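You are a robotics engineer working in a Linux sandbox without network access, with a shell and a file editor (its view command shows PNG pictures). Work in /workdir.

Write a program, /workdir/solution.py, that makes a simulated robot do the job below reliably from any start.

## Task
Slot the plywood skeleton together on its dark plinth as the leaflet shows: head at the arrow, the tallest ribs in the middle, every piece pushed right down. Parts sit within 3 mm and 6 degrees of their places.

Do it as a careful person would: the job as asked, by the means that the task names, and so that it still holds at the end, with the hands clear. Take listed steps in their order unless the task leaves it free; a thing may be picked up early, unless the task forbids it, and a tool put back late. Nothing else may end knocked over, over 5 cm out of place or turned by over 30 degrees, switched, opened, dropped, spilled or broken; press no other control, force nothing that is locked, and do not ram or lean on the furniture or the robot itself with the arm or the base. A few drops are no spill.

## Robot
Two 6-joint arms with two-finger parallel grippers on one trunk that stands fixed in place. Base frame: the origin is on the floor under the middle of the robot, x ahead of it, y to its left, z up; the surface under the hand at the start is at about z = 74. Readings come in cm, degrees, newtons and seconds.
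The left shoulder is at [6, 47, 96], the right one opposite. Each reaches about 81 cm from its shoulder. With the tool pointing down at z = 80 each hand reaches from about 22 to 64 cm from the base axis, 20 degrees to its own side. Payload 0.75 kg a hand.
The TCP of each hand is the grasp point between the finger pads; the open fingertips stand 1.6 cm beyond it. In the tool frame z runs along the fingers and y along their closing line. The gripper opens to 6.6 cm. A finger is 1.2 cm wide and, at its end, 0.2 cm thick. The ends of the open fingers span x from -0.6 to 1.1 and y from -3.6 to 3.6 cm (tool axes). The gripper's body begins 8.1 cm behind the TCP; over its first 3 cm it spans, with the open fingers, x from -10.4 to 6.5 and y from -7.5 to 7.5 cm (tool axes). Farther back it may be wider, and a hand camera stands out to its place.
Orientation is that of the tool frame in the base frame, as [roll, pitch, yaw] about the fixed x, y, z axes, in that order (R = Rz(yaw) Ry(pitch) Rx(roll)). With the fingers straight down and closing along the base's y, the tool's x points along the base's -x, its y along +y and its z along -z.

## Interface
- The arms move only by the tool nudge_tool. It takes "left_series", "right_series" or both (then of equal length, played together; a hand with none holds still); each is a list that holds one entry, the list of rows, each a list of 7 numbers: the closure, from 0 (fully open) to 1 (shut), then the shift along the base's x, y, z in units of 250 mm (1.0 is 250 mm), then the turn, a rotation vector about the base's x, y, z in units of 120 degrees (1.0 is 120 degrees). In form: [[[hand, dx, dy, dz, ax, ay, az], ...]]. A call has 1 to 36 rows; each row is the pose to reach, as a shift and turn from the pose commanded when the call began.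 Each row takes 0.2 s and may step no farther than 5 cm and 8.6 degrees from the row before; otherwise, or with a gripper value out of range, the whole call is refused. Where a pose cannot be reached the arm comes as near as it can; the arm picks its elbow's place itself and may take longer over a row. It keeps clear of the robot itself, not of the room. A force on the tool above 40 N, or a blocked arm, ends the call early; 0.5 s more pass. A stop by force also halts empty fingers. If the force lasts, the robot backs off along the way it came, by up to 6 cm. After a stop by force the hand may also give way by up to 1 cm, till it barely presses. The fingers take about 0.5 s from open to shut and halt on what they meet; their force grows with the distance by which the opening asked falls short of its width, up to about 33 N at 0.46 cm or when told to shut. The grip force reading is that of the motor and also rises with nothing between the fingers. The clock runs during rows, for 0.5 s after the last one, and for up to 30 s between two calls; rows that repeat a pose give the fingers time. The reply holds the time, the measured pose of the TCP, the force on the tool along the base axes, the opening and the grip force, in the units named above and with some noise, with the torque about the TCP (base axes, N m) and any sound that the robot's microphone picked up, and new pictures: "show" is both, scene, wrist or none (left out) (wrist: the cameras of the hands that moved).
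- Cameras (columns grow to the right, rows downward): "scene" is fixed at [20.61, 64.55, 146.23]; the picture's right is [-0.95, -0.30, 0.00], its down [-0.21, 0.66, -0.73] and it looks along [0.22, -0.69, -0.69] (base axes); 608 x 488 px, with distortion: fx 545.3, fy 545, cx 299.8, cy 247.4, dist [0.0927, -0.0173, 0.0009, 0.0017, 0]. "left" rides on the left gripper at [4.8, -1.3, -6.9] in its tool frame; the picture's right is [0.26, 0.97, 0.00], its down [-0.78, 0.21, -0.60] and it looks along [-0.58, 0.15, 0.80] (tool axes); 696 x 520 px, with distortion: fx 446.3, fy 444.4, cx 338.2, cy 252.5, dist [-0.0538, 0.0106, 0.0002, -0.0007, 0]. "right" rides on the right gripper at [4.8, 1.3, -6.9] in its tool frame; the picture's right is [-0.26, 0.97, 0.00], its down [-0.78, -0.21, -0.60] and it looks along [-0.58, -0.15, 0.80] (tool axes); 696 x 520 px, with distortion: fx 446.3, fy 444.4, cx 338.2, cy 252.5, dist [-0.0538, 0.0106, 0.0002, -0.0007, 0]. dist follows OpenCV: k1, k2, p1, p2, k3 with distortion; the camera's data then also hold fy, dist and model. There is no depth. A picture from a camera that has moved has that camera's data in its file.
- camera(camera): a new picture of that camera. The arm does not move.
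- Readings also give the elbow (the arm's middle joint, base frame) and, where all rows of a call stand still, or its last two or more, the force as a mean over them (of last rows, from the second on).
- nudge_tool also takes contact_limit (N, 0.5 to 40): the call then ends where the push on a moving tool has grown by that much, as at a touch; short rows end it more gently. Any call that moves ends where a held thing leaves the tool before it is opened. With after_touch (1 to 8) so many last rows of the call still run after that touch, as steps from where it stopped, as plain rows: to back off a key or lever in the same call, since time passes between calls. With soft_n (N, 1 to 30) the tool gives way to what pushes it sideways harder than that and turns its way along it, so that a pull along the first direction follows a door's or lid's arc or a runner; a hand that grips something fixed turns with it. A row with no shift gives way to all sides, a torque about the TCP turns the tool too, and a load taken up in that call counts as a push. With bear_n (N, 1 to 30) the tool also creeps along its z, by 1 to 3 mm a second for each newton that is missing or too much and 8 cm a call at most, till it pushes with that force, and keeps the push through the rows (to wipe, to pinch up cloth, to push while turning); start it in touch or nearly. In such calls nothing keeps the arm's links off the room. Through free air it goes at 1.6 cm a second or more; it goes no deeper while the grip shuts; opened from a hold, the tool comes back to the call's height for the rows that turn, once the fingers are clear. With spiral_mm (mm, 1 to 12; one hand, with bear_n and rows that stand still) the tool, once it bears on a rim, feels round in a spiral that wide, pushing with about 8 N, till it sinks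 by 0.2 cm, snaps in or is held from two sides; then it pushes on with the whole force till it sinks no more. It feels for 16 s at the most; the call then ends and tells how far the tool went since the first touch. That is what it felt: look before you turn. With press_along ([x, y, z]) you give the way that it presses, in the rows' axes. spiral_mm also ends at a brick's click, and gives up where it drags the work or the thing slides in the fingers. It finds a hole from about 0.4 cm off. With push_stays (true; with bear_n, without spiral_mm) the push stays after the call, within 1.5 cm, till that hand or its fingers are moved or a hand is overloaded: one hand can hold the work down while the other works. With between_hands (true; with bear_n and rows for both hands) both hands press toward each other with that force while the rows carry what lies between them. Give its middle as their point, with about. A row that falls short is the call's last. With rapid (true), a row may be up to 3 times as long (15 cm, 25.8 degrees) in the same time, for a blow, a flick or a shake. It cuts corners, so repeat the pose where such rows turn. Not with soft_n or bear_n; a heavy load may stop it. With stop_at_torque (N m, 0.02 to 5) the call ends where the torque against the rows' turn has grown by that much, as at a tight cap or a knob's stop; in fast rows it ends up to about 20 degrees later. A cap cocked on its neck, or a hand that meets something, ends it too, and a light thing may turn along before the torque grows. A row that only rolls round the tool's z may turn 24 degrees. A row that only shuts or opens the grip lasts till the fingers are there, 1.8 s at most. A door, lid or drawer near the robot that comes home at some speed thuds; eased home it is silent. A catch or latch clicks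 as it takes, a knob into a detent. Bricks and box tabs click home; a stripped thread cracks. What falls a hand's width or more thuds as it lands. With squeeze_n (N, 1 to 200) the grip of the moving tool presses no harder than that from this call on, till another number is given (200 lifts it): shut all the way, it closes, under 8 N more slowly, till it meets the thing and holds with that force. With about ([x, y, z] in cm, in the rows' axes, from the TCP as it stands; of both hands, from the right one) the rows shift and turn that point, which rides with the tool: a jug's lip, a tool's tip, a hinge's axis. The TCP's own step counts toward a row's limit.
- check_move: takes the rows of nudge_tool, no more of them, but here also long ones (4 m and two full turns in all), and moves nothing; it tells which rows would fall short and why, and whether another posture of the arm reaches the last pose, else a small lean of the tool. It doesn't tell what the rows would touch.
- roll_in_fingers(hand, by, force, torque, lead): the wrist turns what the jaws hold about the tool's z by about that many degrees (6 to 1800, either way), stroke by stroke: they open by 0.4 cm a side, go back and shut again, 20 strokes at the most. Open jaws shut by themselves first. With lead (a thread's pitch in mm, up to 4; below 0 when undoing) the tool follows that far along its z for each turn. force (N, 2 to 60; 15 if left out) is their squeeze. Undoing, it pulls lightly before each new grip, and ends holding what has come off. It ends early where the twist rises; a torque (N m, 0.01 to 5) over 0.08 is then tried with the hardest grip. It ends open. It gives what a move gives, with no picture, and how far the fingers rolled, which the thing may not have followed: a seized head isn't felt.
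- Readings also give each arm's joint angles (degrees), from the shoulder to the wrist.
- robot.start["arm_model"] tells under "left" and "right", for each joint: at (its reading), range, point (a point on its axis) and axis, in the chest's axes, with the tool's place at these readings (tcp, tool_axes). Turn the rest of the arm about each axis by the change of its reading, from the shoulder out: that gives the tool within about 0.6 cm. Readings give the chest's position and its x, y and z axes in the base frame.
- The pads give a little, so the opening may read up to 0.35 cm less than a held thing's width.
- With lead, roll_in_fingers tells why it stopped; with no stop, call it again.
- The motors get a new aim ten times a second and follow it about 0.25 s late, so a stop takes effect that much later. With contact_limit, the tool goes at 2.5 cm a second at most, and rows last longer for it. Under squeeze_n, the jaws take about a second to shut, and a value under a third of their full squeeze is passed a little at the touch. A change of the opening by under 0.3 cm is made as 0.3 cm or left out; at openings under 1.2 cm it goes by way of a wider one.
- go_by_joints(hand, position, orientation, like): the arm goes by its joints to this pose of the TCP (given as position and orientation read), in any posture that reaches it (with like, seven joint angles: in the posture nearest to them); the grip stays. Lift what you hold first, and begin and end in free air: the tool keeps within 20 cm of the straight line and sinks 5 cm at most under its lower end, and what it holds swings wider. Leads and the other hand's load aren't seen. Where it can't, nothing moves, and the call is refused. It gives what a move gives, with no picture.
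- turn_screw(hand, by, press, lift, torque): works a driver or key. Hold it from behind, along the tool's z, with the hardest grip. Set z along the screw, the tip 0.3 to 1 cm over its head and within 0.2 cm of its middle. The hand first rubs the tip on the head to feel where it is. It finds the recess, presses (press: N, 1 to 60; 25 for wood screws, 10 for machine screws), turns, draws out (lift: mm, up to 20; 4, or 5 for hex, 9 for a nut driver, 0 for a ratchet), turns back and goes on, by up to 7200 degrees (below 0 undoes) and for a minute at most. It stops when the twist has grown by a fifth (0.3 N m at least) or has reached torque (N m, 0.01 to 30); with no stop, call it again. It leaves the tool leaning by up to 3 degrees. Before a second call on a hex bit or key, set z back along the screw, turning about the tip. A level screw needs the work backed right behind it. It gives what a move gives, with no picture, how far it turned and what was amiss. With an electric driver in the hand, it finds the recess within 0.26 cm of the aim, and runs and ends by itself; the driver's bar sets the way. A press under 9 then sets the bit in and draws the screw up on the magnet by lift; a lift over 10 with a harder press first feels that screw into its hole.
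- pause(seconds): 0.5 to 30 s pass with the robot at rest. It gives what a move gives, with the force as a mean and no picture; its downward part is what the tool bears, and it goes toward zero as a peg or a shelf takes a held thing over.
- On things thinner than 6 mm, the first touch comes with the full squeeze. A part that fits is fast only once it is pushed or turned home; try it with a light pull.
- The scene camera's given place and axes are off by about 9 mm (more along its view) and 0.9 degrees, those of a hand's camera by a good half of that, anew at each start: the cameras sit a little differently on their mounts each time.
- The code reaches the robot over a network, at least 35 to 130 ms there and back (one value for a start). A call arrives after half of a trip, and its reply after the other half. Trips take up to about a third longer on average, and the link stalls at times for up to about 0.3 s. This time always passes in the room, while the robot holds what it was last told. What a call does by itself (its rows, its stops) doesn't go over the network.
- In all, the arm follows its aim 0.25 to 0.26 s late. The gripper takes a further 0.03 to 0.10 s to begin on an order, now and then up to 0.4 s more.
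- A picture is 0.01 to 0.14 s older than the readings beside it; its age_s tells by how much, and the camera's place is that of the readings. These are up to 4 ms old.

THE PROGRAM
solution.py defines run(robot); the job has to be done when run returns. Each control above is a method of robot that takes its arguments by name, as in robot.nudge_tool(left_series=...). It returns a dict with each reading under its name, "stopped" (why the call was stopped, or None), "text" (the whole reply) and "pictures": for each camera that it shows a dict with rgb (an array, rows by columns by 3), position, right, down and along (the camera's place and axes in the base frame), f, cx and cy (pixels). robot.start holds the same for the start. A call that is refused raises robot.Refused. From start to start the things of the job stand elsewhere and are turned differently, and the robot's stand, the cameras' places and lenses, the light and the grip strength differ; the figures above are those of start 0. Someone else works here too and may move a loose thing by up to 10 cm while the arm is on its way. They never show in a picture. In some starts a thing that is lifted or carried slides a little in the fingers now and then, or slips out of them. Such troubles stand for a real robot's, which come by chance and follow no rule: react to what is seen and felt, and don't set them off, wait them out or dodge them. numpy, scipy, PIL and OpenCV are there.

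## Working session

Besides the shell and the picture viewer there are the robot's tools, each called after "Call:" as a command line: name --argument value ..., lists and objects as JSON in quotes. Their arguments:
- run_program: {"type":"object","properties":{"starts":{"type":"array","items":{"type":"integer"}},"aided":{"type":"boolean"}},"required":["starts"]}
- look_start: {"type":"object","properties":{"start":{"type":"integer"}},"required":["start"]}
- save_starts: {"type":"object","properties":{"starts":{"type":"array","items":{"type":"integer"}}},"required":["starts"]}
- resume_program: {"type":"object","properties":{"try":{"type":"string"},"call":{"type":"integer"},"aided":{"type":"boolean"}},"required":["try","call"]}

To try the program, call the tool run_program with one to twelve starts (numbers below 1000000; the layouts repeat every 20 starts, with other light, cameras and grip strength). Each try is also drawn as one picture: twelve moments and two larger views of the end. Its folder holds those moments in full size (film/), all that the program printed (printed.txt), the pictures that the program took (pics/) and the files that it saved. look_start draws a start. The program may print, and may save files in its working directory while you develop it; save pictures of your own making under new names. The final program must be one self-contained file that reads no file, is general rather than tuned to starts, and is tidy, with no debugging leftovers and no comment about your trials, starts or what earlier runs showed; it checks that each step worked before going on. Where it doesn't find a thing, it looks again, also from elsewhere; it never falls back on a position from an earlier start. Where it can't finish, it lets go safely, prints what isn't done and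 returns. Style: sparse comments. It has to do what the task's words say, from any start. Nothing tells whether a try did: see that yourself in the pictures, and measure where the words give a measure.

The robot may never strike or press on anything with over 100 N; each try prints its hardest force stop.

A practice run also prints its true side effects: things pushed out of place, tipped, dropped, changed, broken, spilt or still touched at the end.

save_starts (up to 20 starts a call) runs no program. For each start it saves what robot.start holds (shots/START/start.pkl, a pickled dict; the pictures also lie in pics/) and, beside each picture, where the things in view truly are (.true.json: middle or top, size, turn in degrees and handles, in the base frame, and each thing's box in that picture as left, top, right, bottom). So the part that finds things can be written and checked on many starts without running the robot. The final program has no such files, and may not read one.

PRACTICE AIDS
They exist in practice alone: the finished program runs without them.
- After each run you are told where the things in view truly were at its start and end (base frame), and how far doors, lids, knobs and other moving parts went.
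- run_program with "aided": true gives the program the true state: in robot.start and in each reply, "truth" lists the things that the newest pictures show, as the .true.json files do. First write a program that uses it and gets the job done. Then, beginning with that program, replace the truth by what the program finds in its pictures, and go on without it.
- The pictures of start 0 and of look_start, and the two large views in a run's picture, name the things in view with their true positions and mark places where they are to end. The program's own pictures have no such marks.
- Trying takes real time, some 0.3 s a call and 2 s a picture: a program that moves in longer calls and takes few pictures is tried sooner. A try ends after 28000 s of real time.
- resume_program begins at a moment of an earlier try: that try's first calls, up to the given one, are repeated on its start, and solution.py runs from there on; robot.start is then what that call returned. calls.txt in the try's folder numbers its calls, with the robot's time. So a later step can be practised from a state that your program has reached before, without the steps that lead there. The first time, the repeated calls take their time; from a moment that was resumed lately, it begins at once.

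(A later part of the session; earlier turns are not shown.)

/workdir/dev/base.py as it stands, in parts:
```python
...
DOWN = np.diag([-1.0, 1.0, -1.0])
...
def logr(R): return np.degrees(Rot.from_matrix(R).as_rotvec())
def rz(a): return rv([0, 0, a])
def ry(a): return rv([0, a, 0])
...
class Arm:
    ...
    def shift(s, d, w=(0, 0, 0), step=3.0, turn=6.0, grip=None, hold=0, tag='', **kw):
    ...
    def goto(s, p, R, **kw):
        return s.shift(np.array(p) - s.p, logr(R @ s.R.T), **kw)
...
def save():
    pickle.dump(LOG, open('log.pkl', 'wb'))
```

View /workdir/tmp/a.png

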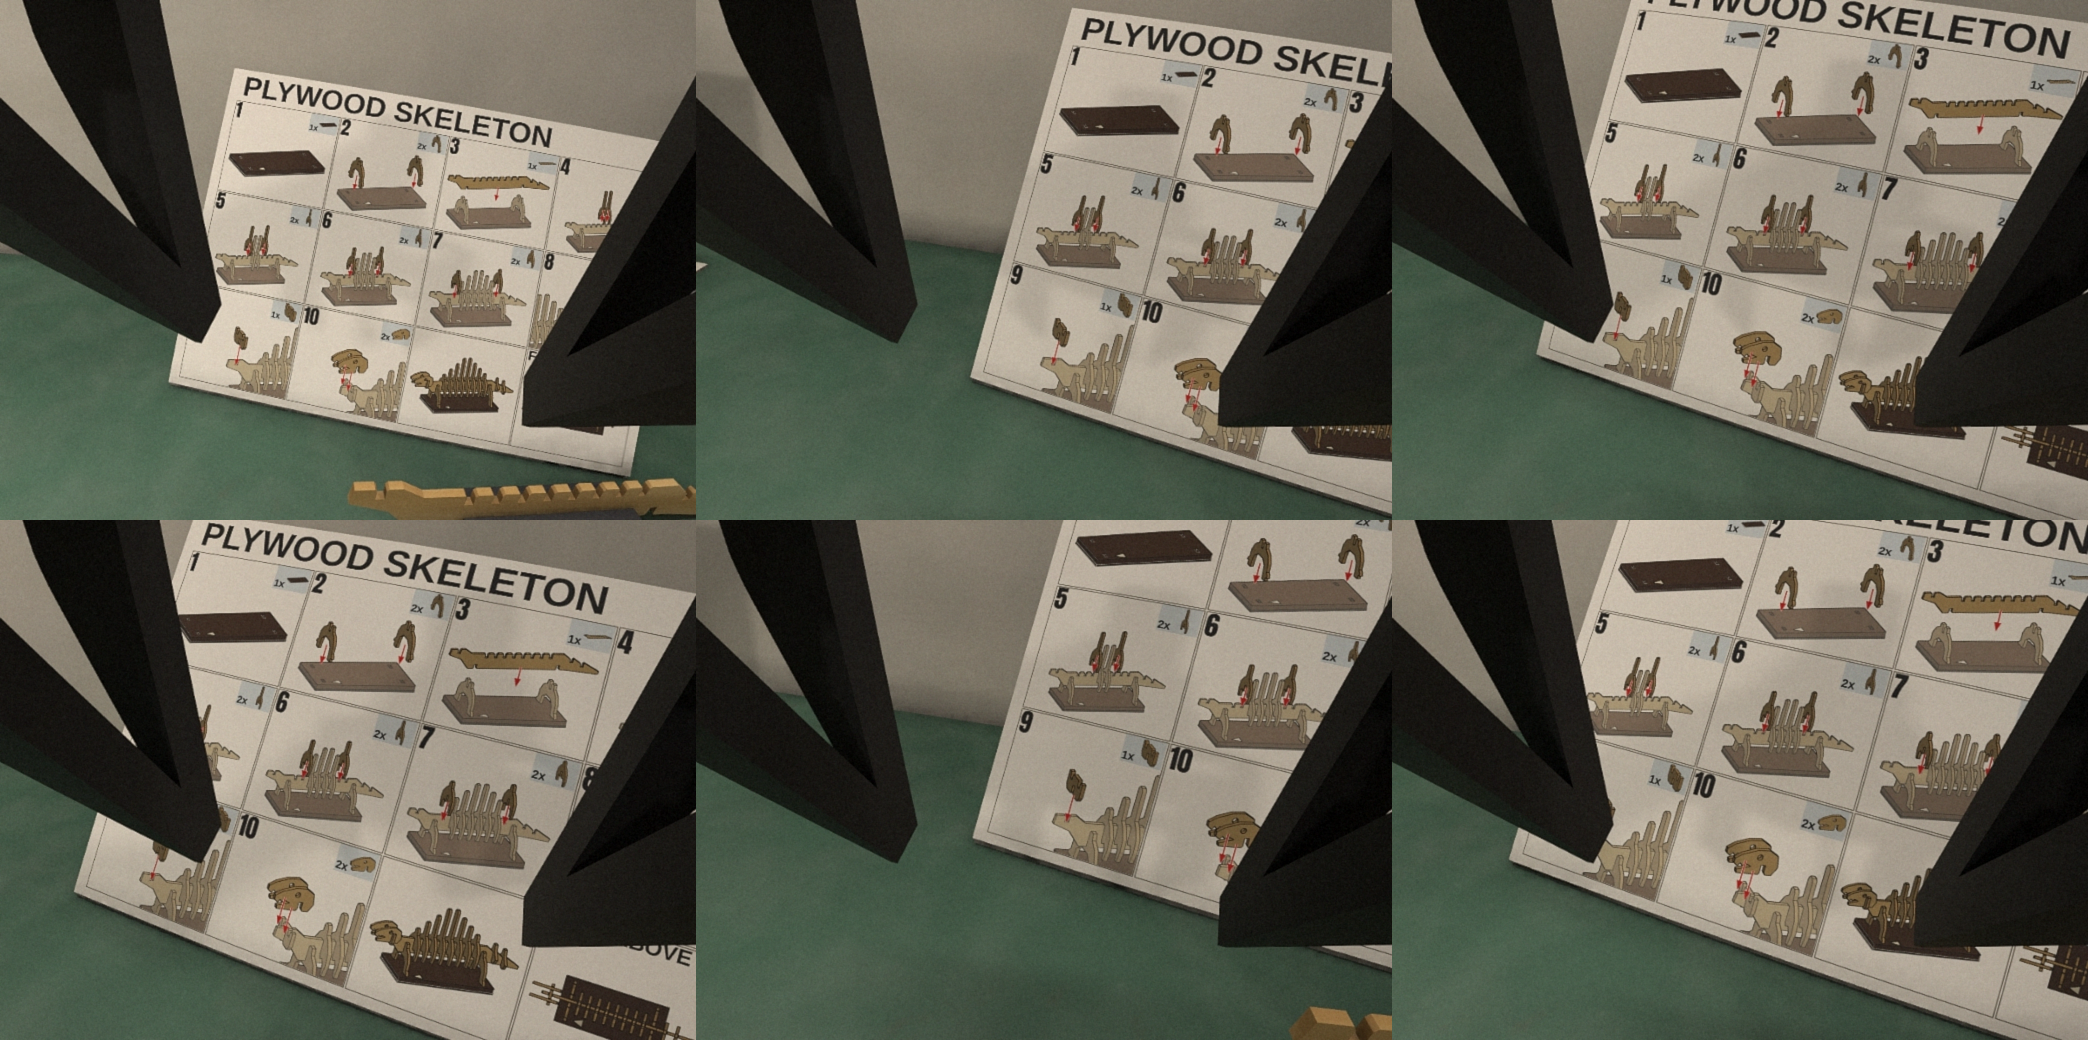

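```bash
cd /workdir
cat > dev/kin.py <<'EOF'
import numpy as np, pickle
from scipy.spatial.transform import Rotation as Rot
J=[0,1,3,4,5,6]
class Kin:
    def __init__(s, start, side):
        m=start['arm_model'][side]
        C=np.array(start['chest axes']).T; c=np.array(start['chest position'])
        s.q0=np.array(m['at'])[J]; s.lim=np.array(m['range'])[J]
        s.pt=np.array(m['point'])[J]@C.T+c; a=np.array(m['axis'])[J]@C.T
        s.ax=a/np.linalg.norm(a,axis=1)[:,None]
        s.p0=C@np.array(m['tcp'])+c; s.R0=Rot.from_matrix(C@np.array(m['tool_axes']).T).as_matrix()
    def fk(s,q):
        R=np.eye(3);t=np.zeros(3);A=[];P=[]
        for a,p,d in zip(s.ax,s.pt,np.radians(q-s.q0)):
            A.append(R@a);P.append(R@p+t)
            r=Rot.from_rotvec(a*d).as_matrix()
            t=t+R@(p-r@p);R=R@r
        p=R@s.p0+t;A=np.array(A);P=np.array(P)
        return p,R@s.R0,np.vstack([np.cross(A,p-P).T,A.T]),P
    def ik(s,p,R,q):
        q=q.copy()
        for i in range(100):
            a,B,Jm,_=s.fk(q)
            e=np.r_[p-a,20*Rot.from_matrix(R@B.T).as_rotvec()]
            if np.linalg.norm(e)<1e-3:break
            Jm=Jm*np.array([1,1,1,20,20,20])[:,None]
            d=np.degrees(np.linalg.solve(Jm.T@Jm+0.5*np.eye(6),Jm.T@e))
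            q=np.clip(q+d*min(1,10/np.abs(d).max()),s.lim[:,0],s.lim[:,1])
        return q,np.linalg.norm(e)
EOF
python3 -c "
import sys; sys.path.insert(0,'dev')
from kin import *; from base import *
st=pickle.load(open('shots/0/start.pkl','rb'))
log=pickle.load(open('runs/003_start0/log.pkl','rb'))
for e in log:
    r=e['r']; s=e['side']
    if s+'_position' not in r: continue
    k=Kin(st,s); q=np.array(r[s+'_joint angles'])[J]
    p,R,_,P=k.fk(q)
    print(s,q,np.round(p-r[s+'_position'],2),np.round(logr(R@Rot.from_euler('xyz',r[s+'_orientation'],degrees=True).as_matrix().T),2),np.linalg.norm(P[4]-P[1]).round(1))
print(log[2]['r']['text'])
print(log[-2]['r']['text'])
print(log[-2]['r'].keys())
"; ls shots/0/pics/; cat runs/003_start0/pics/002_left.json; python3 -c "
import pickle
for s in range(20):
    st=pickle.load(open(f'/workdir/shots/{s}/start.pkl','rb'))
    p=st['pictures']
    print(s,st['chest position'],st['left_position'],st['right_position'],p['left']['f'],p['right']['f'],p['left']['rgb'].shape,p['scene']['f'],p['scene']['position'],p['left']['dist'][:2])
"
```

```text
right [ 26.8 -16.5 108.6   0.3  87.9  26.8] [ 0.   -0.03  0.01] [-0.04 -0.11  0.03] 40.0
left [ 44.   22.2  73.7 -12.6  61.9  32.7] [-0.01 -0.03 -0.08] [ 0.01  0.06 -0.01] 51.8
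left [ 35.6  28.6  75.2 -15.   55.4  36.5] [-0.03 -0.03  0.  ] [-0.09  0.04 -0.11] 51.4
left [ 43.   46.9  44.5 -16.1  69.9  40.7] [-0.03 -0.03 -0.  ] [-0.01 -0.08 -0.06] 58.1
left [ 45.2  64.   14.8 -16.1  84.3  39.2] [ 0.    0.03 -0.02] [ 0.11  0.02 -0.01] 60.6
left [ 34.6  34.4  77.5 -15.8  47.6  38.3] [-0.03  0.   -0.04] [0.02 0.07 0.03] 50.7
left [ 42.3  48.3  48.2 -17.   62.1  42.4] [-0.03 -0.04 -0.06] [ 0.03  0.09 -0.02] 57.5
left [ 44.9  66.5  13.2 -16.3  79.2  40.4] [-0.03 -0.05 -0.02] [-0.09 -0.02 -0.09] 60.6
time_s: 6.1
left_position: [54.0, 17.92, 94.19]
left_orientation: [179.8, 24.9, 174.7]
left_contact_force: [3.5, -2.3, 5.1]
left_mean force: [2.06, -2.45, 5.28]
left_moment: [0.11, 0.34, 0.06]
left_finger_gap: 6.61
left_grasp_force: 0.0
left_joint angles: [35.6, 28.6, 0.0, 75.2, -15.0, 55.4, 36.5]
left_elbow: [21.89, 35.58, 119.5]
right_position: [30.11, -34.83, 105.3]
right_orientation: [179.7, -0.3, 179.8]
right_contact_force: [8.5, 5.0, 2.0]
right_mean force: [8.38, 4.98, 2.49]
right_moment: [0.12, -0.32, -0.02]
right_finger_gap: 6.61
right_grasp_force: 0.1
right_joint angles: [26.5, -16.7, 0.0, 108.9, 0.4, 88.0, 26.6]
right_elbow: [3.4, -48.29, 126.41]
left joints allow a turn about the tool's z of: [210.0, -130.0]
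chest position: [-0.01, -0.0, 95.98]
chest axes: [[1.0, 0.0, 0.0], [0.0, 1.0, 0.0], [0.0, 0.0, 1.0]]
time_s: 13.8
left_position: [56.99, 4.04, 90.01]
left_orientation: [-178.9, 26.6, 175.8]
left_contact_force: [-3.6, 3.9, 1.7]
left_moment: [-0.11, -0.28, -0.02]
left_finger_gap: 6.61
left_grasp_force: 0.0
left_joint angles: [44.9, 66.5, 0.0, 13.2, -16.3, 79.2, 40.4]
left_elbow: [27.21, 25.92, 102.51]
left hand out of reach, approached as far as the arm can: row 2 (row 2: joint 2 at its end (1 is at the shoulder); short by 1.0 cm and 0.0 degrees)
right_position: [30.0, -34.9, 105.27]
right_orientation: [179.8, -0.4, 179.8]
right_contact_force: [5.6, 3.8, 1.0]
right_moment: [0.02, -0.14, 0.0]
right_finger_gap: 6.61
right_grasp_force: 0.0
right_joint angles: [26.5, -16.8, 0.0, 109.1, 0.4, 88.1, 26.6]
right_elbow: [3.31, -48.33, 126.41]
left joints allow a turn about the tool's z of: [210.0, -130.0]
chest position: [-0.01, -0.0, 95.98]
chest axes: [[1.0, 0.0, 0.0], [0.0, 1.0, 0.0], [0.0, 0.0, 1.0]]
dict_keys(['stopped', 'text', 'time_s', 'left_position', 'left_orientation', 'left_contact_force', 'left_moment', 'left_finger_gap', 'left_grasp_force', 'left_joint angles', 'left_elbow', 'left hand out of reach, approached as far as the arm can', 'right_position', 'right_orientation', 'right_contact_force', 'right_moment', 'right_finger_gap', 'right_grasp_force', 'right_joint angles', 'right_elbow', "left joints allow a turn about the tool's z of", 'chest position', 'chest axes', 'truth', 'pictures'])
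000_left.json
000_left.png
000_left.true.json
000_right.json
000_right.png
000_right.true.json
000_scene.json
000_scene.png
000_scene.true.json
{"position": [40.47, 12.78, 104.66], "right": [0.0299, 0.9919, -0.1231], "down": [0.4871, 0.0931, 0.8684], "along": [0.8728, -0.086, -0.4803], "f": 446.3, "cx": 338.2, "cy": 252.5, "fy": 444.4, "dist": [-0.0538, 0.0106, 0.0002, -0.0007, 0], "model": "radial", "age_s": 0.134}0 [-0.01, -0.0, 95.98] [33.11, 12.75, 105.52] [33.14, -12.35, 103.73] 446.3 446.3 (520, 696, 3) 545.3 [ 20.61  64.55 146.23] [-0.0538  0.0106]
1 [0.02, 0.01, 95.99] [34.71, 7.05, 101.16] [39.15, -24.76, 101.32] 446.3 446.3 (520, 696, 3) 511.9 [  5.48  10.08 173.86] [-0.0538  0.0106]
2 [-0.01, 0.01, 96.01] [33.71, 10.8, 102.93] [36.38, -20.68, 105.32] 446.3 446.3 (520, 696, 3) 462.7 [ 17.19  -5.36 173.5 ] [-0.0538  0.0106]
3 [0.01, 0.0, 96.0] [41.79, 41.52, 98.37] [28.9, -2.14, 101.62] 446.3 446.3 (520, 696, 3) 452.9 [ 23.23  16.04 178.69] [-0.0538  0.0106]
4 [0.0, -0.01, 96.0] [41.54, 39.75, 101.91] [29.0, -0.78, 107.33] 446.3 446.3 (520, 696, 3) 461.6 [  9.79  18.12 175.78] [-0.0538  0.0106]
5 [-0.01, 0.0, 96.0] [35.74, 21.8, 101.47] [27.92, -7.79, 104.2] 446.3 446.3 (520, 696, 3) 493.0 [  4.38   9.9  172.03] [-0.0538  0.0106]
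6 [-0.01, -0.01, 96.0] [33.43, 11.71, 101.25] [32.69, -13.61, 101.31] 446.3 446.3 (520, 696, 3) 388.7 [ 12.52 -11.13 172.75] [-0.0538  0.0106]
7 [0.01, 0.0, 96.0] [36.64, 30.1, 98.58] [35.33, -1.74, 98.61] 446.3 446.3 (520, 696, 3) 451.3 [ 20.17  24.18 174.38] [-0.0538  0.0106]
8 [0.02, 0.0, 96.01] [40.79, 35.27, 106.11] [34.87, -5.93, 100.54] 446.3 446.3 (520, 696, 3) 417.8 [  7.82  18.55 171.79] [-0.0538  0.0106]
9 [0.0, -0.0, 96.01] [39.16, 14.56, 97.34] [40.82, -21.1, 98.04] 446.3 446.3 (520, 696, 3) 394.1 [ 21.78   1.95 174.84] [-0.0538  0.0106]
10 [0.02, 0.0, 96.0] [34.71, 7.05, 102.79] [37.09, -19.2, 102.74] 446.3 446.3 (520, 696, 3) 649.9 [  3.92  12.27 205.63] [-0.0538  0.0106]
11 [0.0, -0.0, 96.0] [34.44, 8.52, 101.79] [37.42, -18.58, 98.07] 446.3 446.3 (520, 696, 3) 421.2 [ 11.32  13.67 167.83] [-0.0538  0.0106]
12 [0.01, -0.01, 96.0] [42.95, 28.67, 97.58] [28.0, -7.54, 106.94] 446.3 446.3 (520, 696, 3) 649.9 [  1.05   3.61 209.46] [-0.0538  0.0106]
13 [-0.01, -0.01, 95.98] [34.78, 23.25, 102.26] [28.91, -2.33, 106.93] 446.3 446.3 (520, 696, 3) 460.4 [ 17.31  20.9  174.82] [-0.0538  0.0106]
14 [0.02, 0.0, 95.99] [31.45, 16.32, 107.23] [33.82, -10.51, 104.26] 446.3 446.3 (520, 696, 3) 420.7 [ 17.5    0.75 173.61] [-0.0538  0.0106]
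15 [0.0, 0.0, 96.02] [33.45, 11.62, 99.88] [32.24, -14.72, 105.15] 446.3 446.3 (520, 696, 3) 479.1 [  5.52  -5.07 170.1 ] [-0.0538  0.0106]
16 [-0.01, 0.01, 96.0] [36.64, 20.22, 104.72] [28.1, -7.1, 107.7] 446.3 446.3 (520, 696, 3) 403.6 [  7.27  17.47 171.28] [-0.0538  0.0106]
17 [-0.01, -0.01, 96.02] [33.75, 24.76, 106.47] [34.79, -6.06, 97.12] 446.3 446.3 (520, 696, 3) 494.0 [ 11.59  20.11 174.79] [-0.0538  0.0106]
18 [0.0, 0.01, 96.0] [43.58, 34.77, 106.68] [34.73, -6.8, 98.02] 446.3 446.3 (520, 696, 3) 428.7 [ 19.25  15.67 174.85] [-0.0538  0.0106]
19 [-0.02, 0.0, 96.02] [33.45, 11.66, 103.27] [32.01, -15.21, 103.43] 446.3 446.3 (520, 696, 3) 649.9 [ -8.97  -6.61 206.62] [-0.0538  0.0106]
```

```bash
cd /workdir; cat > dev/e2.py <<'EOF'
CAM = {'left': np.array([4.8, -1.3, -6.9]), 'right': np.array([4.8, 1.3, -6.9])}
def run(robot):
    L, R = Arm(robot, 'left'), Arm(robot, 'right')
    try:
        L.goto([30, 35, 105], DOWN)
        for A, sg in ((R, -1), (L, 1)):
            for g in (0.0, 0.3, 0.6, 0.8, 1.0):
                A.goto([30, 35 * sg, 100], DOWN, grip=g, hold=6, show='wrist', tag='grip')
            A.grip = 0.0
            y0 = -4
            for (p, a, yaw) in [([40, y0 + 8 * sg, 98], 10, 0), ([42, y0 + 8 * sg, 92], 20, 0), ([46, y0 + 10 * sg, 90], 20, 0), ([48, y0 + 12 * sg, 88], 10, 0),
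                                ([48, y0 + 12 * sg, 92], 20, -45 * sg), ([48, y0 + 12 * sg, 92], 20, -90 * sg), ([48, y0 + 6 * sg, 86], 30, -90 * sg), ([48, y0 + 6 * sg, 96], 30, -45 * sg),
                                ([52, y0 + 10 * sg, 92], 45, 0), ([56, y0 + 18 * sg, 86], 35, -20 * sg), ([44, y0 + 18 * sg, 96], 20, 0),
                                ([38, 32 * sg, 96], 10, -90 * sg), ([38, 22 * sg, 96], 10, -90 * sg), ([38, 12 * sg, 96], 10, -90 * sg), ([36, 20 * sg, 98], 0, 0)]:
                A.goto(p, rz(yaw) @ ry(-a) @ DOWN, hold=3, show='wrist', tag='view')
            A.goto([45, 14 * sg, 92], ry(-20) @ DOWN, hold=3, tag='fr')
            if sg < 0:
                for ax in range(3):
                    for d in [0.1] * 8 + [-0.1] * 14:
                        A.shift(np.eye(3)[ax] * d, tag='small')
            A.goto([30, 35 * sg, 105], DOWN)
    finally:
        save()
EOF
cat dev/base.py dev/e2.py > solution.py
```

```text
(no output)
```

Call:
run_program --starts '[14]' --aided true

```text
start 14: the program ran to its end; ended at 164 s after 111 calls; force stops 0; side effects: none; picture: runs/004_start14/film.png
truly, at the start (base frame, cm): dark plinth middle [47.9, -4.1, 74.7], turned -90.0 degrees; pair of legs middle [34.2, 5.7, 78.0], turned -92.0 degrees; pair of legs middle [34.4, -10.5, 78.0], turned -90.0 degrees; backbone middle [58.6, 5.4, 77.0], turned -96.0 degrees; shortest rib middle [34.8, 23.7, 78.0], turned -92.0 degrees; short rib middle [34.5, -24.9, 78.9], turned -90.0 degrees; tall rib middle [34.4, 12.9, 79.8], turned -92.0 degrees; tallest rib middle [35.1, 30.9, 80.7], turned -92.0 degrees; tallest rib middle [34.4, -17.7, 80.7], turned -90.0 degrees; tall rib middle [34.5, -28.5, 79.8], turned -90.0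 degrees; short rib middle [34.6, 16.5, 78.9], turned -92.0 degrees; shortest rib middle [34.3, 9.3, 78.0], turned -92.0 degrees; tail bone middle [35.0, 27.3, 76.5], turned -92.0 degrees; tail bone middle [34.5, -21.3, 76.5], turned -90.0 degrees; neck crosspiece middle [34.4, -14.1, 75.9], turned -90.0 degrees; skull half middle [34.7, 20.1, 76.3], turned -2.0 degrees
truly, at the end (base frame, cm): dark plinth middle [47.9, -4.1, 74.7], turned -90.0 degrees; pair of legs middle [34.2, 5.7, 78.0], turned -92.0 degrees; pair of legs middle [34.4, -10.5, 78.0], turned -90.0 degrees; backbone middle [58.6, 5.4, 77.0], turned -96.0 degrees; shortest rib middle [34.8, 23.7, 78.0], turned -92.0 degrees; short rib middle [34.5, -24.9, 78.9], turned -90.0 degrees; tall rib middle [34.4, 12.9, 79.8], turned -92.0 degrees; tallest rib middle [35.1, 30.9, 80.7], turned -92.0 degrees; tallest rib middle [34.4, -17.7, 80.7], turned -90.0 degrees; tall rib middle [34.5, -28.5, 79.8], turned -90.0 degrees; short rib middle [34.6, 16.5, 78.9], turned -92.0 degrees; shortest rib middle [34.3, 9.3, 78.0], turned -92.0 degrees; tail bone middle [35.0, 27.3, 76.5], turned -92.0 degrees; tail bone middle [34.5, -21.3, 76.5], turned -90.0 degrees; neck crosspiece middle [34.4, -14.1, 75.9], turned -90.0 degrees; skull half middle [34.7, 20.1, 76.3], turned -2.0 degrees
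39] [0.5 0.8 0. ] -> [29.91 35.06 99.99] [-179.8, 0.2, 179.8] [-1.3  1.7  1.7] 4.61 None
grip left [ 0.09 -0.06  0.01] [0.2 0.2 0.2] -> [29.93 35.08 99.94] [-179.8, 0.1, 179.8] [-3.2  2.3 -0.5] 2.59 None
grip left [ 0.07 -0.08  0.06] [0.2 0.1 0.2] -> [29.79 34.97 99.83] [179.6, -0.2, -179.7] [-3.5  2.3 -1. ] 1.31 None
grip left [0.21 0.03 0.17] [-0.4 -0.2 -0.3] -> [29.95 35.09 99.96] [180.0, -0.5, 179.8] [-5.8  2.6 -4.3] 0.0 None
view left [ 10.05 -31.09  -1.96] [ -0.  -10.5   0.2] -> [40.06  4.37 97.66] [179.2, 10.1, 179.9] [-7.8 11.9 -2.3] 6.56 None
view left [ 1.94 -0.37 -5.66] [-0.8 -9.9 -0.1] -> [41.94  3.88 91.46] [180.0, 19.8, 179.9] [  7.1 -10.3   4. ] 6.56 None
view left [ 4.06  2.12 -1.46] [-0.  -0.2  0.1] -> [45.6   6.05 90.32] [-179.9, 20.0, -180.0] [-13.3  14.3  -1.4] 6.56 None
view left [ 2.4   1.95 -2.32] [ 0.1 10.   0. ] -> [48.02  7.72 88.1 ] [-179.6, 10.2, -179.9] [-15.8  15.6  -2.5] 6.56 None
view left [-0.02  0.28  3.9 ] [ -3.5  -9.4 -44.9] -> [48.23  8.01 90.17] [-179.3, 17.8, 135.1] [ 14.9 -14.2  -0.7] 6.56 None
view left [-0.23 -0.01  1.83] [ -1.8  -1.5 -44.9] -> [47.99  8.03 93.82] [-179.2, 22.2, 90.4] [-14.4   8.3  -3.2] 6.56 None
view left [ 0.01 -6.03 -7.82] [-7.8 -0.7 -0. ] -> [48.22  2.02 85.8 ] [-179.9, 29.5, 90.1] [-15.6  12.9   1.7] 6.56 None
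view left [-0.22 -0.02 10.2 ] [-0.4 -0.3 44.9] -> [48.03  2.17 93.6 ] [178.6, 27.6, 134.3] [ 0.3 -0.1 -6.9] 6.56 None
view left [ 3.97  3.83 -1.6 ] [ -8.  -16.   44.5] -> [52.03  5.93 94.5 ] [179.2, 47.8, 179.5] [-10.7  14.8  -0.7] 6.56 None
view left [ 3.97  8.07 -8.5 ] [  1.7  12.8 -19.9] -> [55.7  13.79 85.54] [-179.5, 34.2, 160.6] [ 8.4 -7.  -0.4] 6.56 None
view left [-11.7    0.21  10.46] [ 2.8 14.  19.5] -> [44.34 14.21 94.87] [178.0, 19.5, 179.2] [-0.7  2.4 -7.7] 6.56 None
view left [-6.34 17.79  1.13] [  6.    8.9 -89.5] -> [38.11 31.65 97.56] [-176.3, 11.4, 91.4] [12.6 -5.1  0.9] 6.56 None
view left [-0.11 -9.65 -1.56] [ 1.4 -3.6 -0.7] -> [37.5 22.4 96.6] [179.6, 9.9, 89.7] [-10.1   7.9  -2.4] 6.56 None
view left [  0.5 -10.4  -0.6] [-0.1  0.4  0.2] -> [38.51 11.9  95.91] [179.8, 10.1, 89.6] [-12.   11.2  -4.4] 6.56 None
view left [-2.51  8.1   2.09] [ 7.8  8.1 90.1] -> [36.06 19.57 97.09] [177.7, -1.0, 179.7] [ 9.3 -7.5 -1. ] 6.56 None
fr left [ 8.94 -5.57 -5.09] [ -2.3 -21.   -0.1] -> [44.44 14.58 92.64] [-179.1, 20.4, -179.6] [-10.   11.3  -0.8] 6.56 None
 left [-14.44  20.42  12.36] [ 0.8 20.4 -0.2] -> [ 30.78  34.27 105.22] [-179.6, 0.5, -179.9] [ 8.6 -5.5  3.9] 6.56 None
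```

```bash
cd /workdir; cat runs/*_start14/printed.txt | cut -c1-150
```

```text
 left [-1.45 18.68 -2.23] [-0.6 -0.5  0.1] -> [ 30.29  34.78 105.14] [-179.9, -0.5, -179.7] [10.5 -6.1  5.6] 6.59 None
grip right [ -3.82 -24.49  -4.26] [ 0.6 -0.5 -0. ] -> [ 29.99 -35.05 100.42] [179.7, -0.3, 179.9] [10.4  6.6  2.6] 6.59 None
grip right [ 0.01  0.05 -0.42] [-0.3 -0.3  0.1] -> [ 29.92 -35.03 100.1 ] [179.8, -0.1, -179.8] [9.4 3.8 3.8] 4.61 None
grip right [ 0.08  0.03 -0.1 ] [-0.2 -0.1 -0.2] -> [ 29.96 -35.03 100.01] [179.9, 0.1, -179.7] [5.8 1.7 1.9] 2.59 None
grip right [ 0.04  0.03 -0.01] [-0.1  0.1 -0.3] -> [ 29.96 -35.05 100.  ] [179.8, 0.1, -179.9] [2.2 2.1 2.2] 1.31 None
grip right [0.04 0.05 0.  ] [-0.2  0.1 -0.1] -> [ 29.94 -35.04 100.04] [179.9, 0.1, 179.6] [-3.7 -2.6 -3.1] 0.0 None
view right [10.06 23.04 -2.04] [-0.1 -9.9  0.4] -> [ 39.87 -12.19  97.53] [-179.4, 10.0, -179.7] [-11.1 -14.1  -4.9] 6.56 None
view right [ 2.13  0.19 -5.53] [  0.6 -10.   -0.1] -> [ 42.26 -11.6   92.6 ] [179.5, 20.6, 179.8] [3.2 3.8 6.1] 6.56 None
view right [ 3.74 -2.4  -2.6 ] [-0.5  0.6  0. ] -> [ 45.83 -14.05  89.58] [-179.6, 19.8, 180.0] [-7.4 -7.   2.5] 6.56 None
view right [ 2.17 -1.95 -1.58] [0.4 9.8 0.1] -> [ 47.85 -16.2   87.95] [179.7, 9.9, 179.9] [-14.2 -11.1  -1.8] 6.56 None
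view right [0.15 0.2  4.05] [ 3.7 -9.7 44.9] -> [ 48.13 -15.86  90.4 ] [179.2, 17.8, -135.3] [13.9 10.8 -0.9] 6.56 None
view right [-0.13 -0.14  1.6 ] [ 1.8 -1.6 45. ] -> [ 47.94 -16.08  93.63] [179.5, 22.1, -90.0] [-16.2  -8.4  -2.9] 6.56 None
view right [ 0.06  6.08 -7.63] [ 7.9 -0.4 -0.2] -> [ 48.26 -10.28  86.08] [179.9, 30.0, -90.2] [-6.9 -5.   3.6] 6.56 None
view right [-0.26  0.28  9.92] [ -0.   -0.1 -44.8] -> [47.73 -9.9  93.62] [-179.0, 27.5, -134.5] [-1.1 -2.3 -7.8] 6.56 None
view right [ 4.27 -4.1  -1.62] [  7.7 -16.2 -44.5] -> [ 52.07 -13.97  94.1 ] [-178.6, 47.3, -179.1] [ -9.5 -11.6   0.2] 6.56 None
view right [ 3.93 -8.03 -8.1 ] [-1.2 12.3 19.9] -> [ 56.22 -21.74  86.43] [178.9, 35.2, -160.9] [-1.   0.9  4.2] 6.56 None
view right [-12.22  -0.26   9.57] [ -3.5  14.9 -19.5] -> [ 44.03 -22.31  94.7 ] [-178.2, 18.8, -179.3] [ 3.8  0.8 -4.9] 6.56 None
view right [-6.03 -9.69  1.3 ] [-5.6  8.2 89.5] -> [ 37.86 -31.62  96.48] [176.4, 10.9, -91.2] [ 3.1  1.5 -5.8] 6.56 None
view right [ 0.14  9.62 -0.48] [-0.9 -3.5  0.5] -> [ 37.79 -22.44  96.85] [-179.3, 10.5, -89.6] [-8.4 -7.2 -2.8] 6.56 None
view right [ 0.21 10.44 -0.85] [-0.5  0.7 -0.3] -> [ 38.18 -12.02  95.77] [-179.3, 10.0, -89.7] [-12.3 -10.7  -3.5] 6.56 None
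view right [-2.18 -7.98  2.23] [ -7.3   8.4 -90. ] -> [ 36.26 -19.36  97.28] [-178.3, -1.0, -179.6] [10.2 10.8  0.6] 6.56 None
fr right [ 8.74  5.36 -5.28] [  1.8 -21.   -0.1] -> [ 44.43 -14.5   92.39] [179.5, 20.5, 179.6] [-6.9 -8.   0.7] 6.56 None
small right [0.1 0.  0. ] [0. 0. 0.] -> [ 44.52 -14.4   92.43] [179.4, 20.6, 179.6] [ -9.8 -10.7  -2.4] 6.56 None
small right [0.1 0.  0. ] [0. 0. 0.] -> [ 44.59 -14.35  92.48] [179.3, 20.7, 179.7] [-11.4 -10.6  -1.9] 6.56 None
small right [0.1 0.  0. ] [0. 0. 0.] -> [ 44.82 -14.35  92.53] [179.3, 20.8, 179.8] [-11.6 -10.3  -1.1] 6.56 None
small right [0.1 0.  0. ] [0. 0. 0.] -> [ 44.93 -14.34  92.62] [179.3, 20.8, 179.8] [-10.7 -11.8  -2. ] 6.56 None
small right [0.1 0.  0. ] [0. 0. 0.] -> [ 45.03 -14.35  92.63] [179.3, 20.8, 179.8] [-12.2 -10.8  -2.4] 6.56 None
small right [0.1 0.  0. ] [0. 0. 0.] -> [ 45.16 -14.34  92.68] [179.3, 20.8, 179.8] [-12.1 -10.8  -2.9] 6.56 None
small right [0.1 0.  0. ] [0. 0. 0.] -> [ 45.3  -14.39  92.61] [179.3, 20.8, 179.8] [-11.4 -10.9  -1.8] 6.56 None
small right [0.1 0.  0. ] [0. 0. 0.] -> [ 45.32 -14.39  92.62] [179.3, 20.8, 179.7] [-11.8  -9.7  -2.3] 6.56 None
small right [-0.1 -0.  -0. ] [0. 0. 0.] -> [ 45.33 -14.38  92.63] [179.3, 20.8, 179.7] [-6.3 -6.7 -0.2] 6.56 None
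small right [-0.1 -0.  -0. ] [0. 0. 0.] -> [ 45.33 -14.38  92.63] [179.3, 20.8, 179.7] [-6.7 -6.8 -1.2] 6.56 None
small right [-0.1 -0.  -0. ] [0. 0. 0.] -> [ 45.33 -14.38  92.63] [179.3, 20.8, 179.7] [-1.4 -1.3  0.3] 6.56 None
small right [-0.1 -0.  -0. ] [0. 0. 0.] -> [ 45.31 -14.38  92.62] [179.3, 20.8, 179.7] [4.6 5.4 3. ] 6.56 None
small right [-0.1 -0.  -0. ] [0. 0. 0.] -> [ 45.21 -14.34  92.56] [179.3, 20.7, 179.7] [6.9 5.2 1.4] 6.56 None
small right [-0.1 -0.  -0. ] [0. 0. 0.] -> [ 45.05 -14.25  92.46] [179.4, 20.6, 179.7] [6.1 5.5 3.1] 6.56 None
small right [-0.1 -0.  -0. ] [0. 0. 0.] -> [ 44.98 -14.22  92.42] [179.4, 20.5, 179.7] [6.6 6.2 2.6] 6.56 None
small right [-0.1 -0.  -0. ] [0. 0. 0.] -> [ 44.91 -14.23  92.37] [179.4, 20.5, 179.7] [7.3 6.1 3.5] 6.56 None
small right [-0.1 -0.  -0. ] [0. 0. 0.] -> [ 44.76 -14.3   92.17] [179.7, 20.3, 179.7] [8.9 9.  1.7] 6.56 None
small right [-0.1 -0.  -0. ] [0. 0. 0.] -> [ 44.68 -14.24  92.15] [179.7, 20.3, 179.7] [7.7 7.4 2. ] 6.56 None
small right [-0.1 -0.  -0. ] [0. 0. 0.] -> [ 44.5  -14.37  91.89] [179.9, 20.1, 179.8] [9.2 7.7 1.9] 6.56 None
small right [-0.1 -0.  -0. ] [0. 0. 0.] -> [ 44.49 -14.38  91.88] [-180.0, 20.1, 179.8] [ 8.7  8.  -0.4] 6.56 None
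small right [-0.1 -0.  -0. ] [0. 0. 0.] -> [ 44.31 -14.43  91.66] [-179.9, 19.9, 179.9] [10.8  9.8  0.3] 6.56 None
small right [-0.1 -0.  -0. ] [0. 0. 0.] -> [ 44.15 -14.44  91.51] [-179.7, 19.8, 179.9] [12.1 12.2  0.1] 6.56 None
small right [0.  0.1 0. ] [0. 0. 0.] -> [ 44.05 -14.42  91.51] [-179.7, 19.7, 180.0] [ 5.   5.4 -1.8] 6.56 None
small right [0.  0.1 0. ] [0. 0. 0.] -> [ 44.05 -14.41  91.53] [-179.7, 19.8, 180.0] [ 4.2  4.1 -2.5] 6.56 None
small right [0.  0.1 0. ] [0. 0. 0.] -> [ 44.01 -14.31  91.52] [-179.8, 19.8, 180.0] [-0.1 -1.8 -4.1] 6.56 None
small right [0.  0.1 0. ] [0. 0. 0.] -> [ 43.95 -14.22  91.61] [-179.8, 19.8, 180.0] [-4.1 -6.7 -6.1] 6.56 None
small right [0.  0.1 0. ] [0. 0. 0.] -> [ 43.92 -14.13  91.67] [-179.9, 19.9, -180.0] [-4.7 -7.  -5.2] 6.56 None
small right [0.  0.1 0. ] [0. 0. 0.] -> [ 44.06 -13.97  91.91] [179.9, 20.1, 179.9] [-6.7 -8.3 -4.4] 6.56 None
small right [0.  0.1 0. ] [0. 0. 0.] -> [ 44.01 -13.93  91.94] [179.9, 20.1, 179.9] [-7.  -7.7 -4.1] 6.56 None
small right [0.  0.1 0. ] [0. 0. 0.] -> [ 44.01 -13.8   92.12] [179.8, 20.2, 179.9] [-6.1 -8.4 -3.7] 6.56 None
small right [-0.  -0.1 -0. ] [0. 0. 0.] -> [ 44.02 -13.78  92.15] [179.7, 20.2, 179.9] [-7.4 -8.1 -3.5] 6.56 None
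small right [-0.  -0.1 -0. ] [0. 0. 0.] -> [ 44.03 -13.78  92.16] [179.7, 20.3, 179.9] [-2.  -1.7 -1.3] 6.56 None
small right [-0.  -0.1 -0. ] [0. 0. 0.] -> [ 44.04 -13.78  92.17] [179.7, 20.3, 179.9] [3.  5.4 0.8] 6.56 None
small right [-0.  -0.1 -0. ] [0. 0. 0.] -> [ 44.05 -13.79  92.14] [179.7, 20.3, 179.8] [7.5 9.5 2.4] 6.56 None
small right [-0.  -0.1 -0. ] [0. 0. 0.] -> [ 44.1  -13.98  91.99] [179.7, 20.2, 179.7] [8.1 8.7 2.1] 6.56 None
small right [-0.  -0.1 -0. ] [0. 0. 0.] -> [ 44.11 -14.01  91.98] [179.8, 20.2, 179.8] [7.8 8.5 1.1] 6.56 None
small right [-0.  -0.1 -0. ] [0. 0. 0.] -> [ 44.22 -14.17  91.98] [179.9, 20.2, 179.8] [5.9 7.6 2.1] 6.56 None
small right [-0.  -0.1 -0. ] [0. 0. 0.] -> [ 44.19 -14.33  91.81] [-179.9, 20.0, 179.9] [ 8.8 10.7  0.2] 6.56 None
small right [-0.  -0.1 -0. ] [0. 0. 0.] -> [ 44.16 -14.38  91.75] [-179.8, 19.9, 179.9] [ 9.8 10.9  0.4] 6.56 None
small right [-0.  -0.1 -0. ] [0. 0. 0.] -> [ 44.19 -14.48  91.68] [-179.8, 19.9, 179.9] [ 9.5 12.1 -0.5] 6.56 None
small right [-0.  -0.1 -0. ] [0. 0. 0.] -> [ 44.19 -14.59  91.59] [-179.7, 19.8, -180.0] [10.3 10.8 -0.4] 6.56 None
small right [-0.  -0.1 -0. ] [0. 0. 0.] -> [ 44.17 -14.65  91.46] [-179.7, 19.8, -180.0] [10.6 12.4 -0.3] 6.56 None
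small right [-0.  -0.1 -0. ] [0. 0. 0.] -> [ 44.21 -14.82  91.4 ] [-179.5, 19.7, -180.0] [11.3 13.1 -0.7] 6.56 None
small right [-0.  -0.1 -0. ] [0. 0. 0.] -> [ 44.19 -14.89  91.43] [-179.5, 19.7, -180.0] [11.4 13.7 -0.5] 6.56 None
small right [0.  0.  0.1] [0. 0. 0.] -> [ 44.18 -14.91  91.44] [-179.5, 19.7, -180.0] [11.3 11.6 -0.6] 6.56 None
small right [0.  0.  0.1] [0. 0. 0.] -> [ 44.17 -14.92  91.44] [-179.5, 19.7, -180.0] [10.8 11.1 -1.8] 6.56 None
small right [0.  0.  0.1] [0. 0. 0.] -> [ 44.19 -14.93  91.52] [-179.6, 19.8, 180.0] [ 9.1  9.3 -3.6] 6.56 None
small right [0.  0.  0.1] [0. 0. 0.] -> [ 44.18 -14.94  91.55] [-179.6, 19.8, 180.0] [ 8.2  9.  -3.7] 6.56 None
small right [0.  0.  0.1] [0. 0. 0.] -> [ 44.18 -14.95  91.56] [-179.6, 19.8, -179.9] [ 8.6  9.6 -4.1] 6.56 None
small right [0.  0.  0.1] [0. 0. 0.] -> [ 44.12 -14.98  91.6 ] [-179.5, 19.7, -179.9] [ 7.6  7.4 -4.1] 6.56 None
small right [0.  0.  0.1] [0. 0. 0.] -> [ 44.07 -15.04  91.66] [-179.4, 19.6, -179.9] [ 4.7  3.9 -4.7] 6.56 None
small right [0.  0.  0.1] [0. 0. 0.] -> [ 44.07 -15.04  91.7 ] [-179.4, 19.6, -179.9] [ 4.9  5.6 -5.5] 6.56 None
small right [-0.  -0.  -0.1] [0. 0. 0.] -> [ 44.09 -15.04  91.73] [-179.4, 19.6, -179.9] [ 4.4  5.1 -5.2] 6.56 None
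small right [-0.  -0.  -0.1] [0. 0. 0.] -> [ 44.1  -15.04  91.76] [-179.4, 19.7, -179.9] [ 3.3  2.6 -4.1] 6.56 None
small right [-0.  -0.  -0.1] [0. 0. 0.] -> [ 44.11 -15.03  91.81] [-179.5, 19.7, -179.9] [ 3.1  3.2 -3.3] 6.56 None
small right [-0.  -0.  -0.1] [0. 0. 0.] -> [ 44.11 -15.03  91.83] [-179.5, 19.7, -179.9] [ 5.2  4.5 -2.3] 6.56 None
small right [-0.  -0.  -0.1] [0. 0. 0.] -> [ 44.14 -14.98  91.85] [-179.6, 19.8, -179.9] [ 5.9  6.2 -0.2] 6.56 None
small right [-0.  -0.  -0.1] [0. 0. 0.] -> [ 44.13 -14.96  91.86] [-179.8, 19.9, -179.9] [8.2 9.  0.1] 6.56 None
small right [-0.  -0.  -0.1] [0. 0. 0.] -> [ 44.13 -14.95  91.81] [-179.9, 19.9, -180.0] [ 9.5 10.4  0.3] 6.56 None
small right [-0.  -0.  -0.1] [0. 0. 0.] -> [ 44.14 -14.94  91.8 ] [-179.9, 19.9, -180.0] [ 9.5 10.8  1.4] 6.56 None
small right [-0.  -0.  -0.1] [0. 0. 0.] -> [ 44.13 -14.94  91.79] [-179.9, 19.9, -180.0] [ 3.2  4.2 -0.2] 6.56 None
small right [-0.  -0.  -0.1] [0. 0. 0.] -> [ 44.14 -14.93  91.8 ] [-180.0, 20.0, 179.9] [6.  6.6 0.9] 6.56 None
small right [-0.  -0.  -0.1] [0. 0. 0.] -> [ 44.17 -14.9   91.81] [179.9, 20.1, 179.9] [5.1 6.2 1.8] 6.56 None
small right [-0.  -0.  -0.1] [0. 0. 0.] -> [ 44.15 -14.93  91.7 ] [179.8, 20.2, 179.7] [8.6 8.6 2.3] 6.56 None
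small right [-0.  -0.  -0.1] [0. 0. 0.] -> [ 44.15 -14.92  91.65] [179.7, 20.2, 179.7] [8.3 8.  1.5] 6.56 None
small right [-0.  -0.  -0.1] [0. 0. 0.] -> [ 44.13 -14.91  91.62] [179.7, 20.3, 179.7] [8.1 6.8 3.1] 6.56 None
 right [-14.13 -20.09  13.38] [-0.2 20.3  0.2] -> [ 30.62 -34.78 105.48] [179.6, 0.5, 179.6] [10.1  4.5  4.9] 6.56 None
grip left [-0.29  0.22 -5.14] [ 0.1 -0.5 -0.3] -> [ 29.87  35.17 100.39] [-179.5, 0.8, -180.0] [ 2.  -1.   5.6] 6.59 None
grip left [ 0.13 -0.17 -0.39] [0.5 0.8 0. ] -> [29.91 35.06 99.99] [-179.8, 0.2, 179.8] [-1.3  1.7  1.7] 4.61 None
grip left [ 0.09 -0.06  0.01] [0.2 0.2 0.2] -> [29.93 35.08 99.94] [-179.8, 0.1, 179.8] [-3.2  2.3 -0.5] 2.59 None
grip left [ 0.07 -0.08  0.06] [0.2 0.1 0.2] -> [29.79 34.97 99.83] [179.6, -0.2, -179.7] [-3.5  2.3 -1. ] 1.31 None
grip left [0.21 0.03 0.17] [-0.4 -0.2 -0.3] -> [29.95 35.09 99.96] [180.0, -0.5, 179.8] [-5.8  2.6 -4.3] 0.0 None
view left [ 10.05 -31.09  -1.96] [ -0.  -10.5   0.2] -> [40.06  4.37 97.66] [179.2, 10.1, 179.9] [-7.8 11.9 -2.3] 6.56 None
view left [ 1.94 -0.37 -5.66] [-0.8 -9.9 -0.1] -> [41.94  3.88 91.46] [180.0, 19.8, 179.9] [  7.1 -10.3   4. ] 6.56 None
view left [ 4.06  2.12 -1.46] [-0.  -0.2  0.1] -> [45.6   6.05 90.32] [-179.9, 20.0, -180.0] [-13.3  14.3  -1.4] 6.56 None
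view left [ 2.4   1.95 -2.32] [ 0.1 10.   0. ] -> [48.02  7.72 88.1 ] [-179.6, 10.2, -179.9] [-15.8  15.6  -2.5] 6.56 None
view left [-0.02  0.28  3.9 ] [ -3.5  -9.4 -44.9] -> [48.23  8.01 90.17] [-179.3, 17.8, 135.1] [ 14.9 -14.2  -0.7] 6.56 None
view left [-0.23 -0.01  1.83] [ -1.8  -1.5 -44.9] -> [47.99  8.03 93.82] [-179.2, 22.2, 90.4] [-14.4   8.3  -3.2] 6.56 None
view left [ 0.01 -6.03 -7.82] [-7.8 -0.7 -0. ] -> [48.22  2.02 85.8 ] [-179.9, 29.5, 90.1] [-15.6  12.9   1.7] 6.56 None
view left [-0.22 -0.02 10.2 ] [-0.4 -0.3 44.9] -> [48.03  2.17 93.6 ] [178.6, 27.6, 134.3] [ 0.3 -0.1 -6.9] 6.56 None
view left [ 3.97  3.83 -1.6 ] [ -8.  -16.   44.5] -> [52.03  5.93 94.5 ] [179.2, 47.8, 179.5] [-10.7  14.8  -0.7] 6.56 None
view left [ 3.97  8.07 -8.5 ] [  1.7  12.8 -19.9] -> [55.7  13.79 85.54] [-179.5, 34.2, 160.6] [ 8.4 -7.  -0.4] 6.56 None
view left [-11.7    0.21  10.46] [ 2.8 14.  19.5] -> [44.34 14.21 94.87] [178.0, 19.5, 179.2] [-0.7  2.4 -7.7] 6.56 None
view left [-6.34 17.79  1.13] [  6.    8.9 -89.5] -> [38.11 31.65 97.56] [-176.3, 11.4, 91.4] [12.6 -5.1  0.9] 6.56 None
view left [-0.11 -9.65 -1.56] [ 1.4 -3.6 -0.7] -> [37.5 22.4 96.6] [179.6, 9.9, 89.7] [-10.1   7.9  -2.4] 6.56 None
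view left [  0.5 -10.4  -0.6] [-0.1  0.4  0.2] -> [38.51 11.9  95.91] [179.8, 10.1, 89.6] [-12.   11.2  -4.4] 6.56 None
view left [-2.51  8.1   2.09] [ 7.8  8.1 90.1] -> [36.06 19.57 97.09] [177.7, -1.0, 179.7] [ 9.3 -7.5 -1. ] 6.56 None
fr left [ 8.94 -5.57 -5.09] [ -2.3 -21.   -0.1] -> [44.44 14.58 92.64] [-179.1, 20.4, -179.6] [-10.   11.3  -0.8] 6.56 None
 left [-14.44  20.42  12.36] [ 0.8 20.4 -0.2] -> [ 30.78  34.27 105.22] [-179.6, 0.5, -179.9] [ 8.6 -5.5  3.9] 6.56 None
```

```bash
cd /workdir; cat > dev/sheet.py <<'EOF'
import sys,pickle,numpy as np,cv2
def pics(run,tag=None,side=None):
    out=[]
    for e in pickle.load(open(run+'/log.pkl','rb')):
        for c,p in e['r'].get('pictures',{}).items():
            if (tag is None or e['tag']==tag) and (side is None or c==side): out.append((e,c,p))
    return out
def sheet(ims,path,cols=3,scale=1.0,rot=False):
    ims=[cv2.resize(i[::-1,::-1] if rot else i,None,fx=scale,fy=scale,interpolation=cv2.INTER_AREA if scale<1 else cv2.INTER_CUBIC) for i in ims]
    h=max(i.shape[0] for i in ims);w=max(i.shape[1] for i in ims)
    W=np.zeros((h*((len(ims)+cols-1)//cols),w*cols,3),np.uint8)
    for k,i in enumerate(ims): W[h*(k//cols):h*(k//cols)+i.shape[0],w*(k%cols):w*(k%cols)+i.shape[1]]=i
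    cv2.imwrite(path,W[...,::-1])
EOF
python3 -c "
import sys; sys.path.insert(0,'dev')
from sheet import *
P=pics('runs/004_start14','view','right')
sheet([p['rgb'] for e,c,p in P],'tmp/a.png',4,0.7,True)
P=pics('runs/004_start14','grip')
sheet([p['rgb'] for e,c,p in P],'tmp/b.png',5,0.55,True)
"
```

```text
(no output)
```

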